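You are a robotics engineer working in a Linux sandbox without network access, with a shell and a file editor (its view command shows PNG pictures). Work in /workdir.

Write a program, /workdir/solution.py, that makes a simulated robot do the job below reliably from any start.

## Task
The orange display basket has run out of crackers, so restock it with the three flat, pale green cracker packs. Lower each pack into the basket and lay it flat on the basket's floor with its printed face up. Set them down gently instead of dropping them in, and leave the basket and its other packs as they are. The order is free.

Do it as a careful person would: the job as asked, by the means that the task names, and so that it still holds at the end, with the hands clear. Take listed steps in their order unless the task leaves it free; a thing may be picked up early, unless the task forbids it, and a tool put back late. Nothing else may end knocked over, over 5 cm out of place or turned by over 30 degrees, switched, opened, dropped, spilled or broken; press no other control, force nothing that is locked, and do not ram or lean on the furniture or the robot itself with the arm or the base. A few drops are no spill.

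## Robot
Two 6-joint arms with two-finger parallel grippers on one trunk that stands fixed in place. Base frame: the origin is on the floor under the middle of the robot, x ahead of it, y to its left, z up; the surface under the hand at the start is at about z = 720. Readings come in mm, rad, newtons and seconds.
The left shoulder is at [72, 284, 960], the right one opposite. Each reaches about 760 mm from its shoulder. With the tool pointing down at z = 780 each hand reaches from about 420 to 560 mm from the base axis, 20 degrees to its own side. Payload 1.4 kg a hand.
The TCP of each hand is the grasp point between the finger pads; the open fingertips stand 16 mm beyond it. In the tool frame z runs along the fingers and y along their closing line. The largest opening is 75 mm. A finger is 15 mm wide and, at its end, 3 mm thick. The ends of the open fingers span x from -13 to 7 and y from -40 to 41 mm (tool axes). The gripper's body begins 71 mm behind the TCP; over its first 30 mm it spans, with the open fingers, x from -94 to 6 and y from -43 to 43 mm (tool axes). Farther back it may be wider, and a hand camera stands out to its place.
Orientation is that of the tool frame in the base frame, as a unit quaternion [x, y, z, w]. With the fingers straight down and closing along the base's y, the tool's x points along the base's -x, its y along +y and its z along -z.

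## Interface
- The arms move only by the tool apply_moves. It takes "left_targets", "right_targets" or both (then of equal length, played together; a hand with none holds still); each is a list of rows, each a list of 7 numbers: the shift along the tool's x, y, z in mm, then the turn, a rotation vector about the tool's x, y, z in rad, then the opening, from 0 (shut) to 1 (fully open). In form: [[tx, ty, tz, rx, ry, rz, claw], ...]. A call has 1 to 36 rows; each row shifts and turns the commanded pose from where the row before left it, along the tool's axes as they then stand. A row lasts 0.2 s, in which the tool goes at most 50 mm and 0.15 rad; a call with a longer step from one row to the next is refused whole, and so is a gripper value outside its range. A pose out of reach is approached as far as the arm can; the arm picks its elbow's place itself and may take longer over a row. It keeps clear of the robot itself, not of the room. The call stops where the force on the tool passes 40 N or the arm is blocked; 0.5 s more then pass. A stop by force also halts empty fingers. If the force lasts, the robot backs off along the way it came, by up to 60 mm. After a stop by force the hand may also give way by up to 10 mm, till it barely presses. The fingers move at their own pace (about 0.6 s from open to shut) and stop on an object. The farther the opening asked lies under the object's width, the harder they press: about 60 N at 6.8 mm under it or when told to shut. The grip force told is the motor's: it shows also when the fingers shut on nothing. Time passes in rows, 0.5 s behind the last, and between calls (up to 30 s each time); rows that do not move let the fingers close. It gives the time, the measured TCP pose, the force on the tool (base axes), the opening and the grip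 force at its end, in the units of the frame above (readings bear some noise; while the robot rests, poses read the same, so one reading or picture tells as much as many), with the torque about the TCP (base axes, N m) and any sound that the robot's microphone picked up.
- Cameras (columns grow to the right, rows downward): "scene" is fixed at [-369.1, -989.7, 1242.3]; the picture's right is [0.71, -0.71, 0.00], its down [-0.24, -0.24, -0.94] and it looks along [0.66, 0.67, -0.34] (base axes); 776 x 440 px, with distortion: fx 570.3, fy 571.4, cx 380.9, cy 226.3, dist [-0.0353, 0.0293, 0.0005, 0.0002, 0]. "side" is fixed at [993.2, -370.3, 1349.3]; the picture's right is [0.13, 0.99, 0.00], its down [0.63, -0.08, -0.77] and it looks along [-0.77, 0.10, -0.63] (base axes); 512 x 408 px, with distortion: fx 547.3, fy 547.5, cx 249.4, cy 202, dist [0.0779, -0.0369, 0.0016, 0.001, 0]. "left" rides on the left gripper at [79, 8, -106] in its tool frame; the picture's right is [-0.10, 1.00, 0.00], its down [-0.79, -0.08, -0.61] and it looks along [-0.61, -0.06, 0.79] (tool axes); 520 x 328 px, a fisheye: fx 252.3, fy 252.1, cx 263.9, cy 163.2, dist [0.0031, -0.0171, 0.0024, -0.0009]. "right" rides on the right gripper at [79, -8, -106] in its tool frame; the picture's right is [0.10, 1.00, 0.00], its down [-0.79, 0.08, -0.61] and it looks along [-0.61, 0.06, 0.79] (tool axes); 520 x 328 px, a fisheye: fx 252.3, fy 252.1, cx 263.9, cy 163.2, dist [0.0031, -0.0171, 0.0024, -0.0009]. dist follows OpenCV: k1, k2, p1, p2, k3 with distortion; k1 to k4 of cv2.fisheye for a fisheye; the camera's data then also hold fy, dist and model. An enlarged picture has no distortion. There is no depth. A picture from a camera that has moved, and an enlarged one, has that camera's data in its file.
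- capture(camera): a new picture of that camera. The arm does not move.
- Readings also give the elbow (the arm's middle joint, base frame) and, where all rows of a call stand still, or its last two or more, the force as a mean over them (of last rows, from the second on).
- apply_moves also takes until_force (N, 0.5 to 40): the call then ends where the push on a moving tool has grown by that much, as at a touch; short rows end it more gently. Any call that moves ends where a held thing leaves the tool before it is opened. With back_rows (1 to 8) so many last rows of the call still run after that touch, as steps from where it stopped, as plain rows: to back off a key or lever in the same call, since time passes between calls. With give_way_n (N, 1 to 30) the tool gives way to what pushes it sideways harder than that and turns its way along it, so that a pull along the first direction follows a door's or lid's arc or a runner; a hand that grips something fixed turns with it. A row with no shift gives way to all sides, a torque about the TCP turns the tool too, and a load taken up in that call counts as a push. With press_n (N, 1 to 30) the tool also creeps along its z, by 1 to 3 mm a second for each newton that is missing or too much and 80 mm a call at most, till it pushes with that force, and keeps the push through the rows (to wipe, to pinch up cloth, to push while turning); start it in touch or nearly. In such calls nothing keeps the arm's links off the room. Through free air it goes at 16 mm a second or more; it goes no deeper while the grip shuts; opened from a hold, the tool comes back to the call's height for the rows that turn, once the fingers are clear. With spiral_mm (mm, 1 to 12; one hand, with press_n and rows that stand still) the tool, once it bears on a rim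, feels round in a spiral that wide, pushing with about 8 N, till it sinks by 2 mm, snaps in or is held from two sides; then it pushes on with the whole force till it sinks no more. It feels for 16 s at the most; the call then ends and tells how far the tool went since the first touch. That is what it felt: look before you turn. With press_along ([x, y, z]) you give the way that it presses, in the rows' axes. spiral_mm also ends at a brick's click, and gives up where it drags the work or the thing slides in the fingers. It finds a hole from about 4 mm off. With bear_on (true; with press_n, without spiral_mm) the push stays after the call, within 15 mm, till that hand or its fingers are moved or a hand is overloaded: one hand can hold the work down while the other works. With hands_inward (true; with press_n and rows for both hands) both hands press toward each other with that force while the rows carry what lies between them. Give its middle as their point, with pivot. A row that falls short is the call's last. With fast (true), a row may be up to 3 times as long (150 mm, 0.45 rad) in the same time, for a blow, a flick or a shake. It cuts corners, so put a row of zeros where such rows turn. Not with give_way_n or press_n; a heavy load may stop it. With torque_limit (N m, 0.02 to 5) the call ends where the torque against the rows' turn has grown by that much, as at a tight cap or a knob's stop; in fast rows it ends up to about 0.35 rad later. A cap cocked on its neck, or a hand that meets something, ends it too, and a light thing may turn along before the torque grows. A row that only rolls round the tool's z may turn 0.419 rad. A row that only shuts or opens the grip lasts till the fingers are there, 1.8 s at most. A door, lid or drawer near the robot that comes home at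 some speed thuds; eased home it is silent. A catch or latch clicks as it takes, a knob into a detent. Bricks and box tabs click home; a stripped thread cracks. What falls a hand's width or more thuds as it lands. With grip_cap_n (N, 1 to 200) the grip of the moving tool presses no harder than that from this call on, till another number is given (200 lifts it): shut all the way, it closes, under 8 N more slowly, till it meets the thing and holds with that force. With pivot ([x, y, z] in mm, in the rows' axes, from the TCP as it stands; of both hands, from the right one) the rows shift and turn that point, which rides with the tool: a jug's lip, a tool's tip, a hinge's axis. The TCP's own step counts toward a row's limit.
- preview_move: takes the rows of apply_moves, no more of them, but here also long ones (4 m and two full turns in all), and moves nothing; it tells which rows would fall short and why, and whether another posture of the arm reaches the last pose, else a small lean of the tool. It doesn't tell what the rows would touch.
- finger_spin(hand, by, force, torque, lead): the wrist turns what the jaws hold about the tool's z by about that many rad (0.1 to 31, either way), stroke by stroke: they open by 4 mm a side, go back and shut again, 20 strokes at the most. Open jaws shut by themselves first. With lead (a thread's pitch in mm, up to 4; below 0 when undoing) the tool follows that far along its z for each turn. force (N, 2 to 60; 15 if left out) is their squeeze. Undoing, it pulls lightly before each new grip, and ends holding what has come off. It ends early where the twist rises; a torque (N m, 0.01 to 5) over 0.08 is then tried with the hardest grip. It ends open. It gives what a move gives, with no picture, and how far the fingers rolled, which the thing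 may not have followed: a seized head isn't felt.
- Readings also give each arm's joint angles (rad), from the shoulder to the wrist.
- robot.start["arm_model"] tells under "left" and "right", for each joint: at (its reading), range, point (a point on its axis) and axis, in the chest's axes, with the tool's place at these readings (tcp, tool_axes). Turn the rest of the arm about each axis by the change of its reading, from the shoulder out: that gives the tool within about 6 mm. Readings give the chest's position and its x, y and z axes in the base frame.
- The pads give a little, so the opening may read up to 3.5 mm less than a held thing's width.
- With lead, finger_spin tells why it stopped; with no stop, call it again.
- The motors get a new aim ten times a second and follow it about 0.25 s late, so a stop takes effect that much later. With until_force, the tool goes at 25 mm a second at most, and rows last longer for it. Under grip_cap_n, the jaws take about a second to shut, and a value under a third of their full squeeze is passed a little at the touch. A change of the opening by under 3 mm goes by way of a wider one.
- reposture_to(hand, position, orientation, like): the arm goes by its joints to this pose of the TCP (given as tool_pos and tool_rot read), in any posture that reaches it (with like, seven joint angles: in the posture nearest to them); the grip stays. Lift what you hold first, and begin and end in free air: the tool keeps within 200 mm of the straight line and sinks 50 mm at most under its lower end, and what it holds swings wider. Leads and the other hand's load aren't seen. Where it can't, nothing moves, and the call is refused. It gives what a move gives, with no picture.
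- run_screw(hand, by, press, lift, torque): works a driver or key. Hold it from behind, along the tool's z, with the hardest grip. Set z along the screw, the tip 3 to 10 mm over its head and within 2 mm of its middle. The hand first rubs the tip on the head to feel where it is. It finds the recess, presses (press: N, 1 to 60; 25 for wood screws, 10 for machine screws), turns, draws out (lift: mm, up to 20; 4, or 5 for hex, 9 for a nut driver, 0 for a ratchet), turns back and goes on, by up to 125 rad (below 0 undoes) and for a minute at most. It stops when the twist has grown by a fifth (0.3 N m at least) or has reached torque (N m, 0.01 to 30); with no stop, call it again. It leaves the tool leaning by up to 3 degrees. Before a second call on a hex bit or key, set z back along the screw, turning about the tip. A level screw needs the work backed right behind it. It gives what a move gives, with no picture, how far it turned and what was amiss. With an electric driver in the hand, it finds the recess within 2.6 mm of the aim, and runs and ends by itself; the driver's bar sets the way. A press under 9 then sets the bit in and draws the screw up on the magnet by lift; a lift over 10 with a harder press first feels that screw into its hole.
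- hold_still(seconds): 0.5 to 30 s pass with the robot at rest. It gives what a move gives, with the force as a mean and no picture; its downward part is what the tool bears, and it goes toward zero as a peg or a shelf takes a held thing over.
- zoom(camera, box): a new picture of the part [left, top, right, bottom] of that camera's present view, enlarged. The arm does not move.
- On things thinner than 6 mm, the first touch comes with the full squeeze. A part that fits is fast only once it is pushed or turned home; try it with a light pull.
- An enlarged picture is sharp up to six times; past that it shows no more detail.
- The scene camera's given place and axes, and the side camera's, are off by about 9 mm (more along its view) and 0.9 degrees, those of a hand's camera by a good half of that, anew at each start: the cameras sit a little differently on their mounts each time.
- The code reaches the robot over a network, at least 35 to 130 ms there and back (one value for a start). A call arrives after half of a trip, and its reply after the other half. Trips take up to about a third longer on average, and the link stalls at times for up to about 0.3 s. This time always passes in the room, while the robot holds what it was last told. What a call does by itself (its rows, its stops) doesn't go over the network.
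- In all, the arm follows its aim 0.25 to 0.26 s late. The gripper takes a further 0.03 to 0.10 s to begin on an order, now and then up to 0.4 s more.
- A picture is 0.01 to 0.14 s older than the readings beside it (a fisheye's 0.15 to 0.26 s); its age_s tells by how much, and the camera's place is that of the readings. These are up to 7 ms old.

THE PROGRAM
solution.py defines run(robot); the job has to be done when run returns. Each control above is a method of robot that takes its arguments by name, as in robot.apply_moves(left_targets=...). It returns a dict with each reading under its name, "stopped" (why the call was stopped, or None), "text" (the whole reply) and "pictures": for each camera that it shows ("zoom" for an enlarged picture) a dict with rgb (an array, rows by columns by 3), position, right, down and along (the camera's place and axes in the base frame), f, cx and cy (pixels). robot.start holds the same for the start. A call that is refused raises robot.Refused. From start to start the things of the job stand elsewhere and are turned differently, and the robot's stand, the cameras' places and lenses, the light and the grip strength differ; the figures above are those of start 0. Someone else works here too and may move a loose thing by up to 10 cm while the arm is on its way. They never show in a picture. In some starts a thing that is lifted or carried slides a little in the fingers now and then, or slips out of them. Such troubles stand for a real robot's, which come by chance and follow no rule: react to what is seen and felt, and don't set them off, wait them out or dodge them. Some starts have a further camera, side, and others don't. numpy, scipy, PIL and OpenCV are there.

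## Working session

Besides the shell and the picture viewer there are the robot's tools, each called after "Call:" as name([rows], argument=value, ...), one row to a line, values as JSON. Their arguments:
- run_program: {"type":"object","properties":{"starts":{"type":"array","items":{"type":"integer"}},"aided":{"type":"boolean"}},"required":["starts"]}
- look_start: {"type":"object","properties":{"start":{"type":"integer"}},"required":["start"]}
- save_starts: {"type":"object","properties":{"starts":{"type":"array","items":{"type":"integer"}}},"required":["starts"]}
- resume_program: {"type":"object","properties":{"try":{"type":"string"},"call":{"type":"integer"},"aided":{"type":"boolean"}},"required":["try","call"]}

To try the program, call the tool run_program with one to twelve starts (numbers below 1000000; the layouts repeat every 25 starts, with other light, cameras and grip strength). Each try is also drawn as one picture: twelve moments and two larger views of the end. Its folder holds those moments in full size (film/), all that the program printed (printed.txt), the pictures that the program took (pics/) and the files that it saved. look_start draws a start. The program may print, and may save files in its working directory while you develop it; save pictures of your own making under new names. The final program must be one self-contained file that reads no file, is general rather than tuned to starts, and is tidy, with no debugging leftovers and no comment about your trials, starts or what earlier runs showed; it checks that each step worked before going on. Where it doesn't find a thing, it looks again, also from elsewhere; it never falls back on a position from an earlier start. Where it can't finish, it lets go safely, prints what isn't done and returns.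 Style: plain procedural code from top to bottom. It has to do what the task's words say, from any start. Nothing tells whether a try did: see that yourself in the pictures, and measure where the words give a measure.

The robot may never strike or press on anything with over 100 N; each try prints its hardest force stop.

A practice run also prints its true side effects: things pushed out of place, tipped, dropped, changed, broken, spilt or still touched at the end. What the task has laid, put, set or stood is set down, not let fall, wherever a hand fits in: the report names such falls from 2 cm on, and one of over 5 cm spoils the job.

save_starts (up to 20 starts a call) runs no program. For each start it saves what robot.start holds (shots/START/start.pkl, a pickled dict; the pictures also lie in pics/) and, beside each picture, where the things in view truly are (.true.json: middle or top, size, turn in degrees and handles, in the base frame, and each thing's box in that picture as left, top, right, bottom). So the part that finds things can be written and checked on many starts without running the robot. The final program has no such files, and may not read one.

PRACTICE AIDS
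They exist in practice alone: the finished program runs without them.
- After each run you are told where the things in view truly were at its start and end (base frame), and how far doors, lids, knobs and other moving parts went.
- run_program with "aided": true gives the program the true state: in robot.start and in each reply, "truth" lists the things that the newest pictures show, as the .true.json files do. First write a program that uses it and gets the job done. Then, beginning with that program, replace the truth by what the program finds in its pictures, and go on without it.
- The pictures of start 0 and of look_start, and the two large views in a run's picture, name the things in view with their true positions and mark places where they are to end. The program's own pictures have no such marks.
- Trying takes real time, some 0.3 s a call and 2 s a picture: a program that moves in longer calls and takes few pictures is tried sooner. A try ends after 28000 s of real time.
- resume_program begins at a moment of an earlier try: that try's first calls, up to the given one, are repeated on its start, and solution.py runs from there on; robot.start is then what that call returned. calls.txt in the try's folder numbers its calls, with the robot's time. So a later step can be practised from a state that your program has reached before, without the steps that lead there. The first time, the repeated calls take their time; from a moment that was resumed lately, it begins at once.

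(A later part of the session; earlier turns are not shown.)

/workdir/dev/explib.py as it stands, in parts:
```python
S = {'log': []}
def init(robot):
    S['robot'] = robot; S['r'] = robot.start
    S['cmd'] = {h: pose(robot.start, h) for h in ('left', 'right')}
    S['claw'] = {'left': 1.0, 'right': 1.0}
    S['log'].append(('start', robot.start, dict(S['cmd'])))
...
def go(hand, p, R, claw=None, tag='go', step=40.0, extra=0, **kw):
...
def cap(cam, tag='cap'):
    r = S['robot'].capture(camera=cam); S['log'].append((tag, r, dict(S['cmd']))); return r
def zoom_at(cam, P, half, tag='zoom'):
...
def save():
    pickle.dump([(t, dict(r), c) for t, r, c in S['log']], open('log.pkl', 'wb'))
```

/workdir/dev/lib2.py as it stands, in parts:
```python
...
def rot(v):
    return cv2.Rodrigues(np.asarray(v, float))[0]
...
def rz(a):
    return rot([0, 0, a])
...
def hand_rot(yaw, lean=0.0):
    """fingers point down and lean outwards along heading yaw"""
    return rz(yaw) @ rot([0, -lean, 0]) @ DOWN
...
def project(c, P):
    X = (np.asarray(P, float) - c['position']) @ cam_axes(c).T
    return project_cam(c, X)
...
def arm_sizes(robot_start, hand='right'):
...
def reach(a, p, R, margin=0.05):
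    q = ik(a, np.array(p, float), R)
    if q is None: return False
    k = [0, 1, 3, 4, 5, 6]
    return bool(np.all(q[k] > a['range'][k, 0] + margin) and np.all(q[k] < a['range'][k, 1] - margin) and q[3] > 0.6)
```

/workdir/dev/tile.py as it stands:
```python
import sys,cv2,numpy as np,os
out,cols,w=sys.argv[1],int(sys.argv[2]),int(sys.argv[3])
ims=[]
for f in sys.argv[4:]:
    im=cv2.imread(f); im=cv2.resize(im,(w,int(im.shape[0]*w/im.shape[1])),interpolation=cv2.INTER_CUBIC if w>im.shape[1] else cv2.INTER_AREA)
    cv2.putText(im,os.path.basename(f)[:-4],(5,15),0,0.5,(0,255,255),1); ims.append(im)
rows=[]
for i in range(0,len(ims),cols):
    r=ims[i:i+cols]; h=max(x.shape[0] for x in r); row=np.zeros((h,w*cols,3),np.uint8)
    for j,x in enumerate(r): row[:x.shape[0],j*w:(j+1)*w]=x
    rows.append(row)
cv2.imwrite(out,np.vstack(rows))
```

```bash
cd /workdir && cat > dev/e3.py <<'E'
def zr(box, tag='zr'):
    r = S['robot'].zoom(camera='right', box=box); S['log'].append((tag, r, dict(S['cmd'])))
def report(*a): pass
def run(robot):
    init(robot)
    a = arm_sizes(robot.start)
    try:
        p, R = S['cmd']['left']
        r = go('left', [p[0], p[1], 1000], R)
        go('left', [330, 230, 1000], hand_rot(-0.7))
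        cap('left', 'leftview')
        B = [t for t in robot.start['truth'] if t['name'] == 'orange display basket'][0]
        p, R = S['cmd']['right']
        go('right', [p[0], p[1], 990], R)
        go('right', [320, -440, 1000], hand_rot(0)); cap('right', 'survey')
        cap('scene', 'scene')
        zoom_at('scene', np.array(B['top']) + [0, 0, 70], 220, 'bz'); zoom_at('side', np.array(B['top']) + [0, 0, 70], 240, 'bz')
        go('right', [440, -440, 980], hand_rot(0, .15)); cap('right', 'survey')
        go('right', [560, -440, 950], hand_rot(0, .4)); cap('right', 'survey')
        go('right', [480, -200, 970], hand_rot(1.3, 0.1)); cap('right', 'basket')
        go('right', [500, -100, 950], hand_rot(0, .3)); cap('right', 'basket')
        go('right', [400, -100, 980], hand_rot(0, .1)); cap('right', 'basket')
        go('right', [300, -100, 1000], hand_rot(0, 0)); cap('right', 'basket')
        go('right', [350, -220, 1000], hand_rot(0.7, 0)); cap('right', 'basket')
        go('right', [400, -450, 950], hand_rot(0, 0))
        for i, t in enumerate([t for t in robot.start['truth'] if t['name'] == 'cracker pack']):
            P = np.array(t['centre']); h = (np.radians(t['yaw']) + 1.8) % np.pi - 1.8
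            if P[1] > -410 and abs(h) > 0.5: h = h % np.pi
            for lean in ((0.3, 0.45) if P[1] > -410 and abs(h) > 0.5 else (0, 0.15, 0.3, 0.45)):
                R = hand_rot(h, lean)
                if reach(a, P + [0, 0, 40], R) and reach(a, P + [0, 0, 200], R) and P[1] < -374:
                    go('right', P + [0, 0, 200], R)
                    for dz in (130, 70, 36):
                        go('right', P + [0, 0, dz], R)
                        cap('right', f'hover{i}')
                    zr([160, 0, 370, 210], f'hz{i}')
                    go('right', P + [0, 0, 200], R)
                    break
    finally:
        save()
E
cat dev/lib2.py dev/explib.py dev/e3.py > solution.py
```

```text
(no output)
```

Call:
run_program(starts=[0,1,13,9], aided=true)

```text
start 0: the program ran to its end; ended at 41 s after 42 calls; force stops 0; side effects: none; picture: runs/005_start0/film.png
truly, at the start (base frame, mm): cracker pack middle [351.0, -384.0, 725.0], turned -97.0 degrees; orange display basket top [449.0, -70.0, 726.0], turned -90.0 degrees; cracker pack middle [446.0, -463.0, 725.0], turned 93.0 degrees; cracker pack middle [558.0, -369.0, 725.0], turned 169.0 degrees; tea biscuit pack middle [338.0, -22.0, 759.0], turned -90.0 degrees; sandwich biscuit pack middle [353.0, 33.0, 753.0], turned -92.0 degrees; tea biscuit pack middle [313.0, 74.0, 759.0], turned -90.0 degrees; sandwich biscuit pack middle [369.0, 28.0, 753.0], turned -91.0 degrees; tea biscuit pack middle [325.0, 74.0, 759.0], turned -90.0 degrees; tea biscuit pack middle [337.0, 74.0, 759.0], turned -90.0 degrees; sandwich biscuit pack middle [384.0, 42.0, 753.0], turned -92.0 degrees; sandwich biscuit pack middle [400.0, 40.0, 753.0], turned -91.0 degrees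; sandwich biscuit pack middle [415.0, 42.0, 753.0], turned -91.0 degrees; sandwich biscuit pack middle [431.0, 38.0, 753.0], turned -91.0 degrees; display basket middle [455.0, -70.0, 802.0], turned -90.0 degrees; sandwich biscuit pack middle [447.0, 38.0, 753.0], turned -91.0 degrees
truly, at the end (base frame, mm): cracker pack middle [383.0, -341.0, 725.0], turned -98.0 degrees; orange display basket top [449.0, -70.0, 726.0], turned -90.0 degrees; cracker pack middle [446.0, -463.0, 725.0], turned 93.0 degrees; cracker pack middle [558.0, -369.0, 725.0], turned 169.0 degrees; crisp bag middle [405.0, 209.0, 741.0], turned -89.0 degrees; crisp bag middle [367.0, 358.0, 741.0], turned 3.0 degrees; tea biscuit pack middle [325.0, 74.0, 759.0], turned -90.0 degrees; tea biscuit pack middle [337.0, 74.0, 759.0], turned -90.0 degrees; tea biscuit pack middle [313.0, 74.0, 759.0], turned -90.0 degrees; sandwich biscuit pack middle [384.0, 42.0, 753.0], turned -92.0 degrees; sandwich biscuit pack middle [353.0, 33.0, 753.0], turned -92.0 degrees; sandwich biscuit pack middle [400.0, 40.0, 753.0], turned -91.0 degrees; sandwich biscuit pack middle [369.0, 28.0, 753.0], turned -91.0 degrees; sandwich biscuit pack middle [415.0, 42.0, 753.0], turned -91.0 degrees; sandwich biscuit pack middle [431.0, 38.0, 753.0], turned -91.0 degrees; spray bottle trigger middle [762.0, -430.0, 945.0], turned to -0.0 degrees (shut 0.0, open 20.0)
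truly, parts that move: spray bottle trigger turns from 0 (shut) to 20 (open) degrees: -0 at the start, -0 to -0 on the way, -0 at the end

start 1: the program ran to its end; ended at 34 s after 42 calls; force stops 0; side effects: none; picture: runs/005_start1/film.png
truly, at the start (base frame, mm): cracker pack middle [415.0, -424.0, 725.0], turned 174.0 degrees; orange display basket top [507.0, -106.0, 726.0], turned 179.0 degrees; cracker pack middle [535.0, -396.0, 725.0], turned 173.0 degrees; cracker pack middle [589.0, -504.0, 725.0], turned 98.0 degrees; display basket middle [507.0, -111.0, 802.0], turned 179.0 degrees; tea biscuit pack middle [558.0, 5.0, 759.0], turned 179.0 degrees; crisp bag middle [455.0, 209.0, 741.0], turned -89.0 degrees; sandwich biscuit pack middle [607.0, -26.0, 753.0], turned 178.0 degrees; sandwich biscuit pack middle [612.0, -11.0, 753.0], turned 177.0 degrees; sandwich biscuit pack middle [614.0, -214.0, 753.0], turned 177.0 degrees; sandwich biscuit pack middle [616.0, -89.0, 753.0], turned 178.0 degrees; sandwich biscuit pack middle [618.0, -58.0, 753.0], turned 178.0 degrees; sandwich biscuit pack middle [615.0, -105.0, 753.0], turned 178.0 degrees; sandwich biscuit pack middle [620.0, -73.0, 753.0], turned 178.0 degrees; sandwich biscuit pack middle [620.0, -42.0, 753.0], turned 177.0 degrees; sandwich biscuit pack middle [611.0, -198.0, 753.0], turned 177.0 degrees
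truly, at the end (base frame, mm): cracker pack middle [415.0, -424.0, 725.0], turned 174.0 degrees; orange display basket top [507.0, -106.0, 726.0], turned 179.0 degrees; cracker pack middle [535.0, -396.0, 725.0], turned 173.0 degrees; cracker pack middle [589.0, -504.0, 725.0], turned 98.0 degrees; sandwich biscuit pack middle [614.0, -214.0, 753.0], turned 177.0 degrees; sandwich biscuit pack middle [611.0, -198.0, 753.0], turned 177.0 degrees; crisp bag middle [455.0, 209.0, 741.0], turned -89.0 degrees; sandwich biscuit pack middle [614.0, -183.0, 753.0], turned 177.0 degrees; crisp bag middle [417.0, 358.0, 741.0], turned 3.0 degrees; spray bottle trigger middle [812.0, -430.0, 945.0], turned to -0.0 degrees (shut 0.0, open 20.0); sandwich biscuit pack middle [616.0, -167.0, 753.0], turned 177.0 degrees; sandwich biscuit pack middle [616.0, -151.0, 753.0], turned 177.0 degrees; spray bottle middle [825.0, -395.0, 855.0], turned 70.0 degrees; display basket middle [507.0, -111.0, 802.0], turned 179.0 degrees; sandwich biscuit pack middle [619.0, -136.0, 753.0], turned 178.0 degrees; kitchen scale middle [760.0, -550.0, 729.0], turned 90.0 degrees
truly, parts that move: spray bottle trigger turns from 0 (shut) to 20 (open) degrees: -0 at the start, -0 to -0 on the way, -0 at the end

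start 13: the program ran to its end; ended at 37 s after 42 calls; force stops 0; side effects: none; picture: runs/005_start13/film.png
truly, at the start (base frame, mm): cracker pack middle [353.0, -436.0, 725.0], turned 42.0 degrees; orange display basket top [413.0, -84.0, 726.0], turned -6.0 degrees; cracker pack middle [460.0, -390.0, 725.0], turned -90.0 degrees; cracker pack middle [631.0, -396.0, 725.0], turned -116.0 degrees; sandwich biscuit pack middle [310.0, -13.0, 753.0], turned -8.0 degrees; sandwich biscuit pack middle [314.0, 3.0, 753.0], turned -8.0 degrees; sandwich biscuit pack middle [309.0, -28.0, 753.0], turned -8.0 degrees; sandwich biscuit pack middle [318.0, 18.0, 753.0], turned -8.0 degrees; sandwich biscuit pack middle [305.0, -43.0, 753.0], turned -8.0 degrees; sandwich biscuit pack middle [317.0, 34.0, 753.0], turned -8.0 degrees; sandwich biscuit pack middle [304.0, -59.0, 753.0], turned -7.0 degrees; sandwich biscuit pack middle [306.0, -75.0, 753.0], turned -8.0 degrees; sandwich biscuit pack middle [304.0, -90.0, 753.0], turned -7.0 degrees; sandwich biscuit pack middle [298.0, -105.0, 753.0], turned -8.0 degrees; sandwich biscuit pack middle [299.0, -121.0, 753.0], turned -8.0 degrees; sandwich biscuit pack middle [295.0, -136.0, 753.0], turned -8.0 degrees
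truly, at the end (base frame, mm): cracker pack middle [353.0, -436.0, 725.0], turned 42.0 degrees; orange display basket top [413.0, -84.0, 726.0], turned -6.0 degrees; cracker pack middle [460.0, -390.0, 725.0], turned -90.0 degrees; cracker pack middle [631.0, -396.0, 725.0], turned -116.0 degrees; crisp bag middle [405.0, 209.0, 741.0], turned -89.0 degrees; tea biscuit pack middle [353.0, -189.0, 759.0], turned -6.0 degrees; crisp bag middle [367.0, 358.0, 741.0], turned 3.0 degrees; spray bottle trigger middle [762.0, -430.0, 945.0], turned to -0.0 degrees (shut 0.0, open 20.0); sandwich biscuit pack middle [317.0, 34.0, 753.0], turned -8.0 degrees; tea biscuit pack middle [255.0, -203.0, 759.0], turned -6.0 degrees; sandwich biscuit pack middle [301.0, -168.0, 753.0], turned -8.0 degrees; sandwich biscuit pack middle [318.0, 18.0, 753.0], turned -8.0 degrees; tea biscuit pack middle [257.0, -191.0, 759.0], turned -6.0 degrees; sandwich biscuit pack middle [307.0, -153.0, 753.0], turned -8.0 degrees; tea biscuit pack middle [258.0, -180.0, 759.0], turned -6.0 degrees; spray bottle middle [775.0, -395.0, 855.0], turned 70.0 degrees
truly, parts that move: spray bottle trigger turns from 0 (shut) to 20 (open) degrees: -0 at the start, -0 to -0 on the way, -0 at the end; kitchen scale tare button slides from 0 (shut) to 2 (open) mm: -0 at the start, -0 to -0 on the way, -0 at the end

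start 9: the program ran to its end; ended at 40 s after 51 calls; force stops 0; side effects: none; picture: runs/005_start9/film.png
truly, at the start (base frame, mm): cracker pack middle [397.0, -431.0, 725.0], turned 171.0 degrees; orange display basket top [499.0, -70.0, 726.0], turned -90.0 degrees; cracker pack middle [554.0, -377.0, 725.0], turned -21.0 degrees; cracker pack middle [544.0, -486.0, 725.0], turned -1.0 degrees; tea biscuit pack middle [388.0, -21.0, 759.0], turned -90.0 degrees; tea biscuit pack middle [363.0, 74.0, 759.0], turned -90.0 degrees; tea biscuit pack middle [375.0, 74.0, 759.0], turned -90.0 degrees; tea biscuit pack middle [387.0, 74.0, 759.0], turned -90.0 degrees; sandwich biscuit pack middle [403.0, 33.0, 753.0], turned -92.0 degrees; sandwich biscuit pack middle [419.0, 28.0, 753.0], turned -91.0 degrees; sandwich biscuit pack middle [434.0, 42.0, 753.0], turned -92.0 degrees; sandwich biscuit pack middle [450.0, 40.0, 753.0], turned -91.0 degrees; sandwich biscuit pack middle [465.0, 42.0, 753.0], turned -91.0 degrees; sandwich biscuit pack middle [481.0, 38.0, 753.0], turned -91.0 degrees; sandwich biscuit pack middle [497.0, 38.0, 753.0], turned -91.0 degrees; display basket middle [505.0, -70.0, 802.0], turned -90.0 degrees
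truly, at the end (base frame, mm): cracker pack middle [397.0, -431.0, 725.0], turned 171.0 degrees; orange display basket top [499.0, -70.0, 726.0], turned -90.0 degrees; cracker pack middle [554.0, -377.0, 725.0], turned -21.0 degrees; cracker pack middle [544.0, -486.0, 725.0], turned -1.0 degrees; spray bottle trigger middle [812.0, -429.0, 945.0], turned to -0.0 degrees (shut 0.0, open 20.0); crisp bag middle [455.0, 209.0, 741.0], turned -89.0 degrees; tea biscuit pack middle [363.0, 74.0, 759.0], turned -90.0 degrees; kitchen scale middle [760.0, -550.0, 729.0], turned 90.0 degrees; tea biscuit pack middle [375.0, 74.0, 759.0], turned -90.0 degrees; tea biscuit pack middle [387.0, 74.0, 759.0], turned -90.0 degrees; crisp bag middle [417.0, 358.0, 741.0], turned 3.0 degrees; spray bottle middle [825.0, -395.0, 855.0], turned 70.0 degrees; sandwich biscuit pack middle [403.0, 33.0, 753.0], turned -92.0 degrees; sandwich biscuit pack middle [434.0, 42.0, 753.0], turned -92.0 degrees; sandwich biscuit pack middle [419.0, 28.0, 753.0], turned -91.0 degrees; sandwich biscuit pack middle [450.0, 40.0, 753.0], turned -91.0 degrees
truly, parts that move: spray bottle trigger turns from 0 (shut) to 20 (open) degrees: -0 at the start, -0 to -0 on the way, -0 at the end; kitchen scale tare button slides from 0 (shut) to 2 (open) mm: -0 at the start, -0 to -0 on the way, -0 at the end
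```

```bash
cd /workdir; python3 dev/tile.py dev/a.png 4 390 $(ls runs/005_start0/pics/*right.png | sed -n '2,13p'); python3 dev/tile.py dev/b.png 2 776 $(ls runs/005_start1/pics/*zoom.png | sed -n '1,2p') $(ls runs/005_start13/pics/*zoom.png | sed -n '1,2p')
```

```text
(no output)
```

View /workdir/dev/a.png

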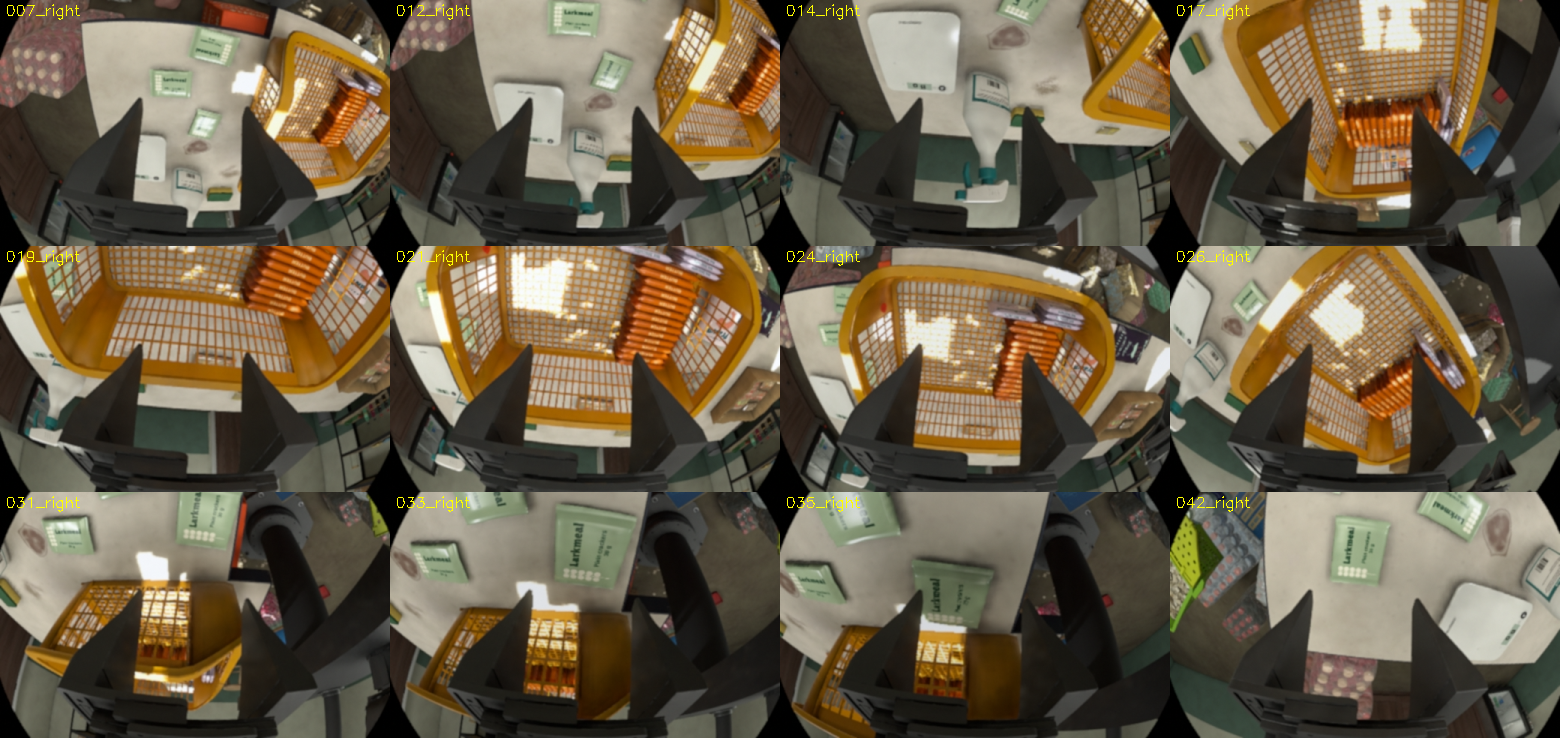

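View /workdir/dev/b.png

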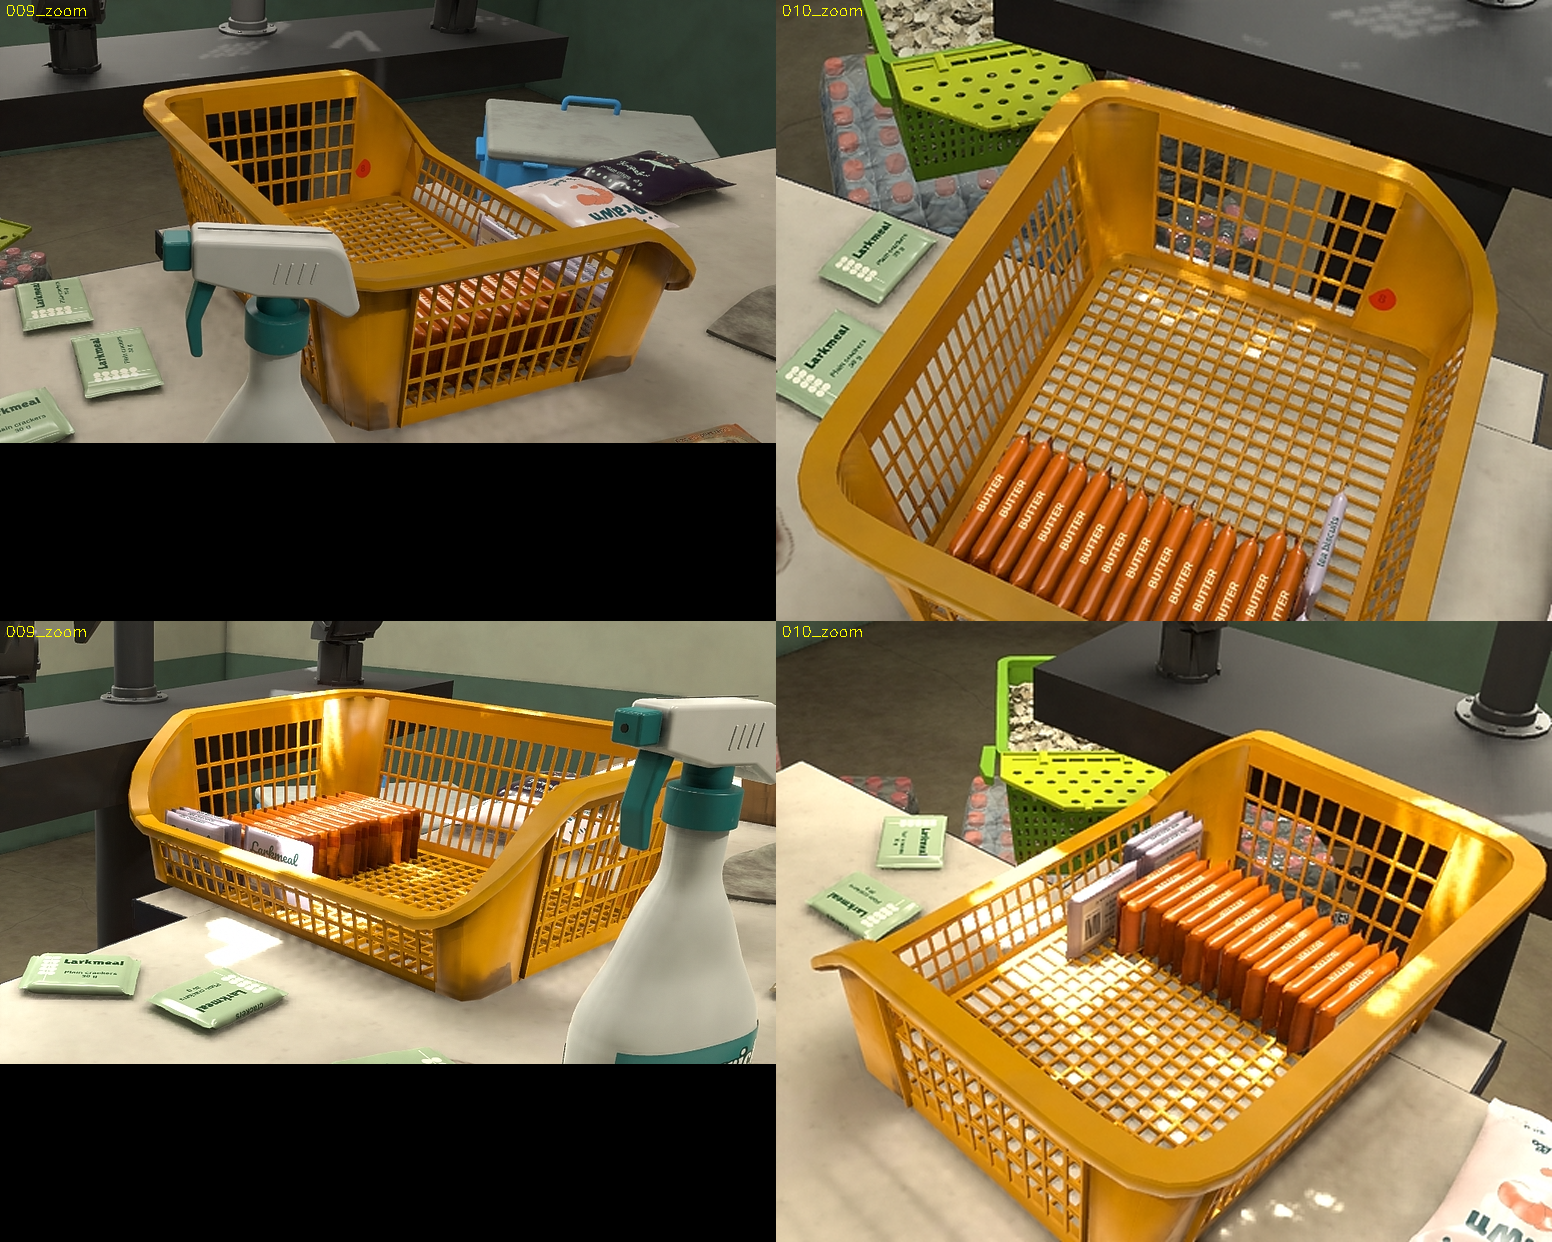

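```bash
cd /workdir/dev && cat > bk.py <<'E'
from lib2 import *
import glob,json,os
from scipy.optimize import minimize
from scipy.ndimage import map_coordinates
def truth_basket(s):
    for f in glob.glob(f'/workdir/shots/{s}/pics/*.true.json'):
        for t in json.load(open(f))['things']:
            if t['name']=='orange display basket': return np.array([t['top'][0],t['top'][1],np.radians(t['yaw'])])
def orange(rgb):
    f=rgb.astype(np.float32); R,G,B=f[...,0],f[...,1],f[...,2]
    sat=(R-B)/(R+10); hue=(G-B)/np.maximum(R-B,1)
    return np.clip((sat-0.35)/0.4,0,1)*np.clip((hue-0.40)/0.08,0,1)*np.clip((1.1-hue)/0.1,0,1)*np.clip((R-40)/30,0,1)
PAR=dict(a0=185,b0=147,k=.12,r=35,w=25,h0=75,y1=-70,y2=-150,H=165,sk=10,  sx=85,sz0=20,sz1=135,bx=150,fz1=60,fa=165,fb=127)
def outline(P,n=160):
    # points on unit rounded rect at floor level, with normals
    a,b,r=P['a0'],P['b0'],P['r']
    pts=[];nr=[]
    for q,(sx,sy) in enumerate([(1,1),(-1,1),(-1,-1),(1,-1)]):
        c=np.array([sx*(a-r),sy*(b-r)])
        for t in np.linspace(0,np.pi/2,8,endpoint=False):
            n_=np.array([np.cos(t+q*np.pi/2),np.sin(t+q*np.pi/2)]); pts.append(c+r*n_); nr.append(n_)
        n_=np.array([np.cos((q+1)*np.pi/2),np.sin((q+1)*np.pi/2)])
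        sx2,sy2=[(1,1),(-1,1),(-1,-1),(1,-1)][(q+1)%4]; c2=np.array([sx2*(a-r),sy2*(b-r)])
        for t in np.linspace(0,1,26,endpoint=False): pts.append(c+(c2-c)*t+r*n_); nr.append(n_)
    return np.array(pts),np.array(nr)
def rim(P,out=0,dz=0):
    p,n=outline(P)
    t=np.clip((p[:,1]-P['y2'])/(P['y1']-P['y2']),0,1); h=P['h0']+(P['H']-P['h0'])*t*t*(3-2*t)
    return np.c_[p+n*(P['k']*h+out)[:,None],h+dz]
def rects(P):
    a,b,k=P['a0'],P['b0'],P['k']; out=[]
    for s in (1,-1):
        out.append([[s*(a+k*z),y,z] for y,z in [(-P['sx'],P['sz0']),(P['sx'],P['sz0']),(P['sx'],P['sz1']),(-P['sx'],P['sz1'])]])
        z1=P['sz1'] if s>0 else P['fz1']
        out.append([[x,s*(b+k*z),z] for x,z in [(-P['bx'],P['sz0']),(P['bx'],P['sz0']),(P['bx'],z1),(-P['bx'],z1)]])
    out.append([[x*P['fa'],y*P['fb'],6] for x,y in [(1,1),(-1,1),(-1,-1),(1,-1)]])
    return [np.array(o,float) for o in out]
def world(b,X): return X@rz(b[2]).T+[b[0],b[1],720]
def adj(c,v):
    c=dict(c); R=rot(v[:3]); c['position']=c['position']+v[3:6]
    for k in ('right','down','along'): c[k]=R@c[k]
    return c
def dens(q,n=12): return np.concatenate([np.linspace(q[i],q[(i+1)%len(q)],n,endpoint=False) for i in range(len(q))])
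def draw(c,b,P,sc=1):
    im=cv2.resize(c['rgb'][:,:,::-1],None,fx=sc,fy=sc,interpolation=cv2.INTER_CUBIC)
    for X,col in [(rim(P),(255,0,0)),(rim(P,P['w']),(255,0,0))]+[(dens(q),(255,0,255)) for q in rects(P)]:
        cv2.polylines(im,[np.int32(((project(c,world(b,X))+.5)*sc-.5)*16)],True,col,1,cv2.LINE_AA,4)
    return im
def samp(m,uv): return map_coordinates(m,[uv[...,1],uv[...,0]],order=1,mode='constant',cval=np.nan)
def pairs(P,d):
    A=[rim(P,P['w']-d),rim(P,d)];B=[rim(P,P['w']+d),rim(P,-d)]
    for q in rects(P):
        for i in range(4):
            e=np.linspace(q[i],q[(i+1)%4],14)[1:-1]; n=q[(i+2)%4]-q[(i+1)%4]; n/=np.linalg.norm(n)
            A.append(e-d*n);B.append(e+d*n)
    return np.concatenate(A),np.concatenate(B)
def fitcam(c,b,P,v=None,sig=(0.03,8),levels=((10,3),(4,1.2))):
    o=cv2.morphologyEx(orange(c['rgb']),cv2.MORPH_OPEN,cv2.getStructuringElement(cv2.MORPH_ELLIPSE,(7,7)))
    v=np.zeros(6) if v is None else v; sc=np.array([sig[0]]*3+[sig[1]]*3)
    for d,s in levels:
        m=cv2.GaussianBlur(o,(0,0),s); A,B=[world(b,x) for x in pairs(P,d)]
        def f(x):
            cc=adj(c,x*sc); return -np.nansum(samp(m,project(cc,A))-samp(m,project(cc,B)))+1.0*x@x
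        r=minimize(f,v/sc,method='Nelder-Mead',options=dict(initial_simplex=v/sc+np.vstack([np.zeros(6),np.eye(6)*0.05*d]),xatol=.01,fatol=.01)); v=r.x*sc
    return v,-r.fun
if __name__=='__main__':
    ims=[]
    for s in (1,13):
        L=pickle.load(open(f'../runs/005_start{s}/log.pkl','rb')); b=truth_basket(s)
        for tag,r,_ in L:
            if tag=='bz':
                c=r['pictures']['zoom']; v,sc=fitcam(c,b,PAR,sig=(0.012,8),levels=((12,8),(4,2))); print(v,sc)
                ims.append(cv2.resize(draw(adj(c,v),b,PAR,776/c['rgb'].shape[1]),(776,int(776*c['rgb'].shape[0]/c['rgb'].shape[1]))))
    cv2.imwrite('a.png',np.hstack([np.vstack(ims[:2]),np.vstack(ims[2:])]))
E
python3 bk.py
```

```text
[ 0.01 -0.01  0.   11.31  0.13 10.03] 108.21980490350985
[ -0.    -0.    -0.   -11.2    2.31  -6.9 ] 116.04947443760166
[-0.02 -0.    0.01  5.18  8.98 -2.89] 49.14998380290656
[-0.01  0.01  0.   -5.69 -2.28 -4.23] 90.34619155672718
```

View /workdir/dev/a.png

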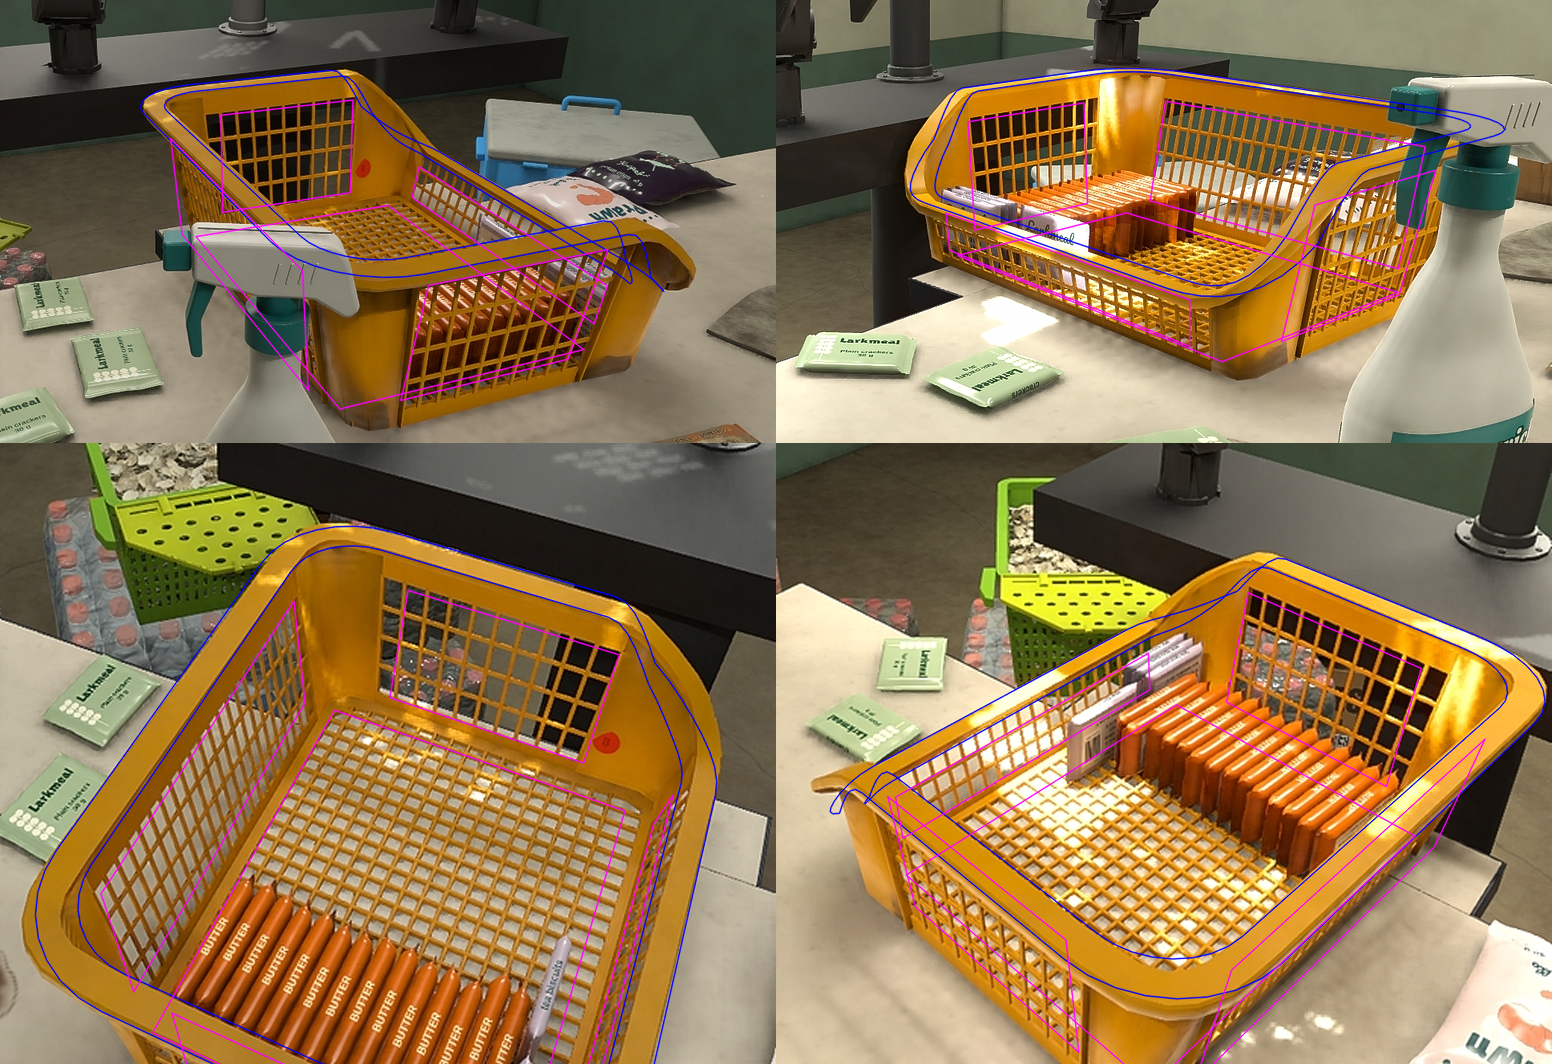

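```bash
cd /workdir/dev && cat > bk2.py <<'E'
import bk
from bk import *
PAR=dict(a0=185,b0=147,ka=20,kb=20,r=35,w=25,H=165,y1=-80,h1=140,h2=110,h0=80,sk=3,sy0=-85,sy1=100,sy0t=-85,sy1t=100,sz0=20,sz1=135,bx=150,bxt=150,fx=150,fz1=60,fa=165,fb=130,bz0=20,bz1=135)
def rim(P,out=0,dz=0):
    p,n=outline(P)
    h=np.interp(p[:,1],[-P['b0'],-P['b0']+12,-P['b0']+38,P['y1']],[P['h0'],P['h2'],P['h1'],P['H']])
    return np.c_[p+n*(np.array([P['ka'],P['kb']])*h[:,None]/165+out),h-P['sk']*(out>13)]
def rects(P):
    a,b,ka,kb=P['a0'],P['b0'],P['ka']/165,P['kb']/165; out=[]
    for s in (1,-1):
        out.append([[s*(a+ka*z),y,z] for y,z in [(P['sy0'],P['sz0']),(P['sy1'],P['sz0']),(P['sy1t'],P['sz1']),(P['sy0t'],P['sz1'])]])
        z1=P['bz1'] if s>0 else P['fz1']; x0,x1=(P['bx'],P['bxt']) if s>0 else (P['fx'],P['fx'])
        out.append([[x,s*(b+kb*z),z] for x,z in [(-x0,P['bz0']),(x0,P['bz0']),(x1,z1),(-x1,z1)]])
    out.append([[x*P['fa'],y*P['fb'],6] for x,y in [(1,1),(-1,1),(-1,-1),(1,-1)]])
    return [np.array(o,float) for o in out]
bk.rim=rim; bk.rects=rects
if __name__=='__main__':
    V=[]
    for s in (0,1,13,9):
        L=pickle.load(open(f'../runs/005_start{s}/log.pkl','rb')); b=truth_basket(s)
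        for tag,r,_ in L:
            if tag=='bz': V.append([r['pictures']['zoom'],b,(0.012,6),None])
            if tag=='basket': V.append([r['pictures']['right'],b,(0.04,6),None])
    for s in (3,4,6,7,8,10,11,12,14,15,16,19,20,21):
        d=pickle.load(open(f'../shots/{s}/start.pkl','rb')); V.append([d['pictures']['side'],truth_basket(s),(0.012,6),None])
    M=[cv2.morphologyEx(orange(v[0]['rgb']),cv2.MORPH_OPEN,cv2.getStructuringElement(cv2.MORPH_ELLIPSE,(7,7))) for v in V]
    P=dict(PAR); keys=[k for k in P if k not in('H',)]
    for it,(d,sg) in enumerate([(8,3),(5,1.5),(4,1.2),(4,1.2)]):
        for v in V: v[3],sc=fitcam(v[0],v[1],P,v[3],v[2],((12,6),(5,2)) if it<2 else ((4,1.2),))
        C=[adj(v[0],v[3]) for v in V]; Mb=[cv2.GaussianBlur(m,(0,0),sg) for m in M]
        def score(Q):
            A,B=pairs(Q,d)
            return sum(np.nansum(samp(m,project(c,world(v[1],A)))-samp(m,project(c,world(v[1],B)))) for c,m,v in zip(C,Mb,V))
        best=score(P)
        for st in (4,2,1):
            for k in keys:
                for sgn in (1,-1):
                    for _ in range(4):
                        Q=dict(P);Q[k]+=sgn*st; s_=score(Q)
                        if s_>best: best,P=s_,Q
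                        else: break
        print(it,best,P,flush=True)
    pickle.dump((P,V),open('bk.pkl','wb'))
    for v in V[:28]: print(np.degrees(v[3][:3]),v[3][3:])
    ims=[draw(adj(v[0],v[3]),v[1],P) for v in V if v[2][0]>0.03]
    cv2.imwrite('a.png',np.vstack([np.hstack([ims[j] for j in (i,i+2,i+3)]) for i in (0,5,10,15)]))
E
time python3 bk2.py
```

```text
0 5638.9062 {'a0': 184, 'b0': 147, 'ka': 20, 'kb': 19, 'r': 46, 'w': 27, 'H': 165, 'y1': -80, 'h1': 147, 'h2': 107, 'h0': 77, 'sk': 3, 'sy0': -79, 'sy1': 96, 'sy0t': -85, 'sy1t': 104, 'sz0': 22, 'sz1': 138, 'bx': 147, 'bxt': 150, 'fx': 149, 'fz1': 79, 'fa': 173, 'fb': 128, 'bz0': 18, 'bz1': 139}
1 5635.78 {'a0': 184, 'b0': 147, 'ka': 20, 'kb': 19, 'r': 46, 'w': 27, 'H': 165, 'y1': -88, 'h1': 147, 'h2': 107, 'h0': 76, 'sk': 3, 'sy0': -78, 'sy1': 96, 'sy0t': -84, 'sy1t': 105, 'sz0': 24, 'sz1': 140, 'bx': 146, 'bxt': 151, 'fx': 154, 'fz1': 79, 'fa': 175, 'fb': 126, 'bz0': 16, 'bz1': 140}
2 5267.7954 {'a0': 184, 'b0': 147, 'ka': 20, 'kb': 19, 'r': 46, 'w': 27, 'H': 165, 'y1': -88, 'h1': 148, 'h2': 107, 'h0': 76, 'sk': 3, 'sy0': -77, 'sy1': 96, 'sy0t': -84, 'sy1t': 105, 'sz0': 24, 'sz1': 140, 'bx': 146, 'bxt': 151, 'fx': 157, 'fz1': 78, 'fa': 176, 'fb': 126, 'bz0': 17, 'bz1': 140}
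3 5302.298 {'a0': 184, 'b0': 147, 'ka': 20, 'kb': 19, 'r': 46, 'w': 27, 'H': 165, 'y1': -84, 'h1': 149, 'h2': 107, 'h0': 76, 'sk': 3, 'sy0': -77, 'sy1': 96, 'sy0t': -83, 'sy1t': 106, 'sz0': 24, 'sz1': 140, 'bx': 146, 'bxt': 151, 'fx': 158, 'fz1': 77, 'fa': 176, 'fb': 126, 'bz0': 17, 'bz1': 140}
[-0.02  0.08  0.47] [15.73  7.28 10.96]
[-0.16  0.2   0.61] [5.24 4.27 0.23]
[1.65 0.24 2.8 ] [-0.85  6.39 -8.05]
[-0.17  0.27  2.45] [ 5.28  5.6  -7.92]
[1.04 0.21 2.46] [ 5.13  2.26 -9.84]
[ 1.22 -0.07  2.24] [  1.45   3.81 -11.21]
[3.64 1.16 2.06] [ 4.78 -0.13  1.2 ]
[ 0.88 -0.11 -0.55] [-11.3   -3.33  -3.87]
[0.11 0.03 0.2 ] [-10.86   1.95  -8.13]
[ 0.56 -1.33 -1.11] [ 2.03 10.88 -5.4 ]
[ 0.47 -1.57 -0.5 ] [ 3.32  0.68 -3.17]
[ 0.32 -2.13 -0.41] [ 5.89  1.51 -5.81]
[ 0.   -1.85 -0.48] [ 6.3   2.58 -5.1 ]
[ 0.33 -2.26 -0.22] [ 2.11  3.92 -4.12]
[-1.53  0.28  0.06] [-0.13  6.78  3.15]
[ 0.08 -0.28  0.61] [-4.87  1.37  9.79]
[ 1.78 -1.04  0.48] [-3.29 -7.02 -0.6 ]
[-0.72  0.38  0.06] [-6.17  1.04  3.57]
[-0.05 -0.73  0.12] [-4.97  0.32  0.61]
[-0.13 -0.75  0.67] [-5.01  0.35  0.45]
[ 1.01 -0.46  0.95] [ 0.55 -6.09 -0.88]
[-0.01  0.92  0.26] [ 4.51 -1.15 -1.15]
[-0.01 -0.02  0.16] [6.65 9.57 0.16]
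[-0.78  2.26 -2.17] [-3.24 -6.67 -4.37]
[-1.76  2.22 -2.07] [ 5.9   1.11 -4.25]
[-1.63  1.49 -2.42] [ 4.56 -2.77 -5.59]
[-2.34  0.9  -2.2 ] [ 6.83 -0.17 -4.33]
[-0.27  1.63 -2.78] [-6.64 -3.06 -3.08]
real	0m17.784s
user	0m17.704s
sys	0m0.229s
```

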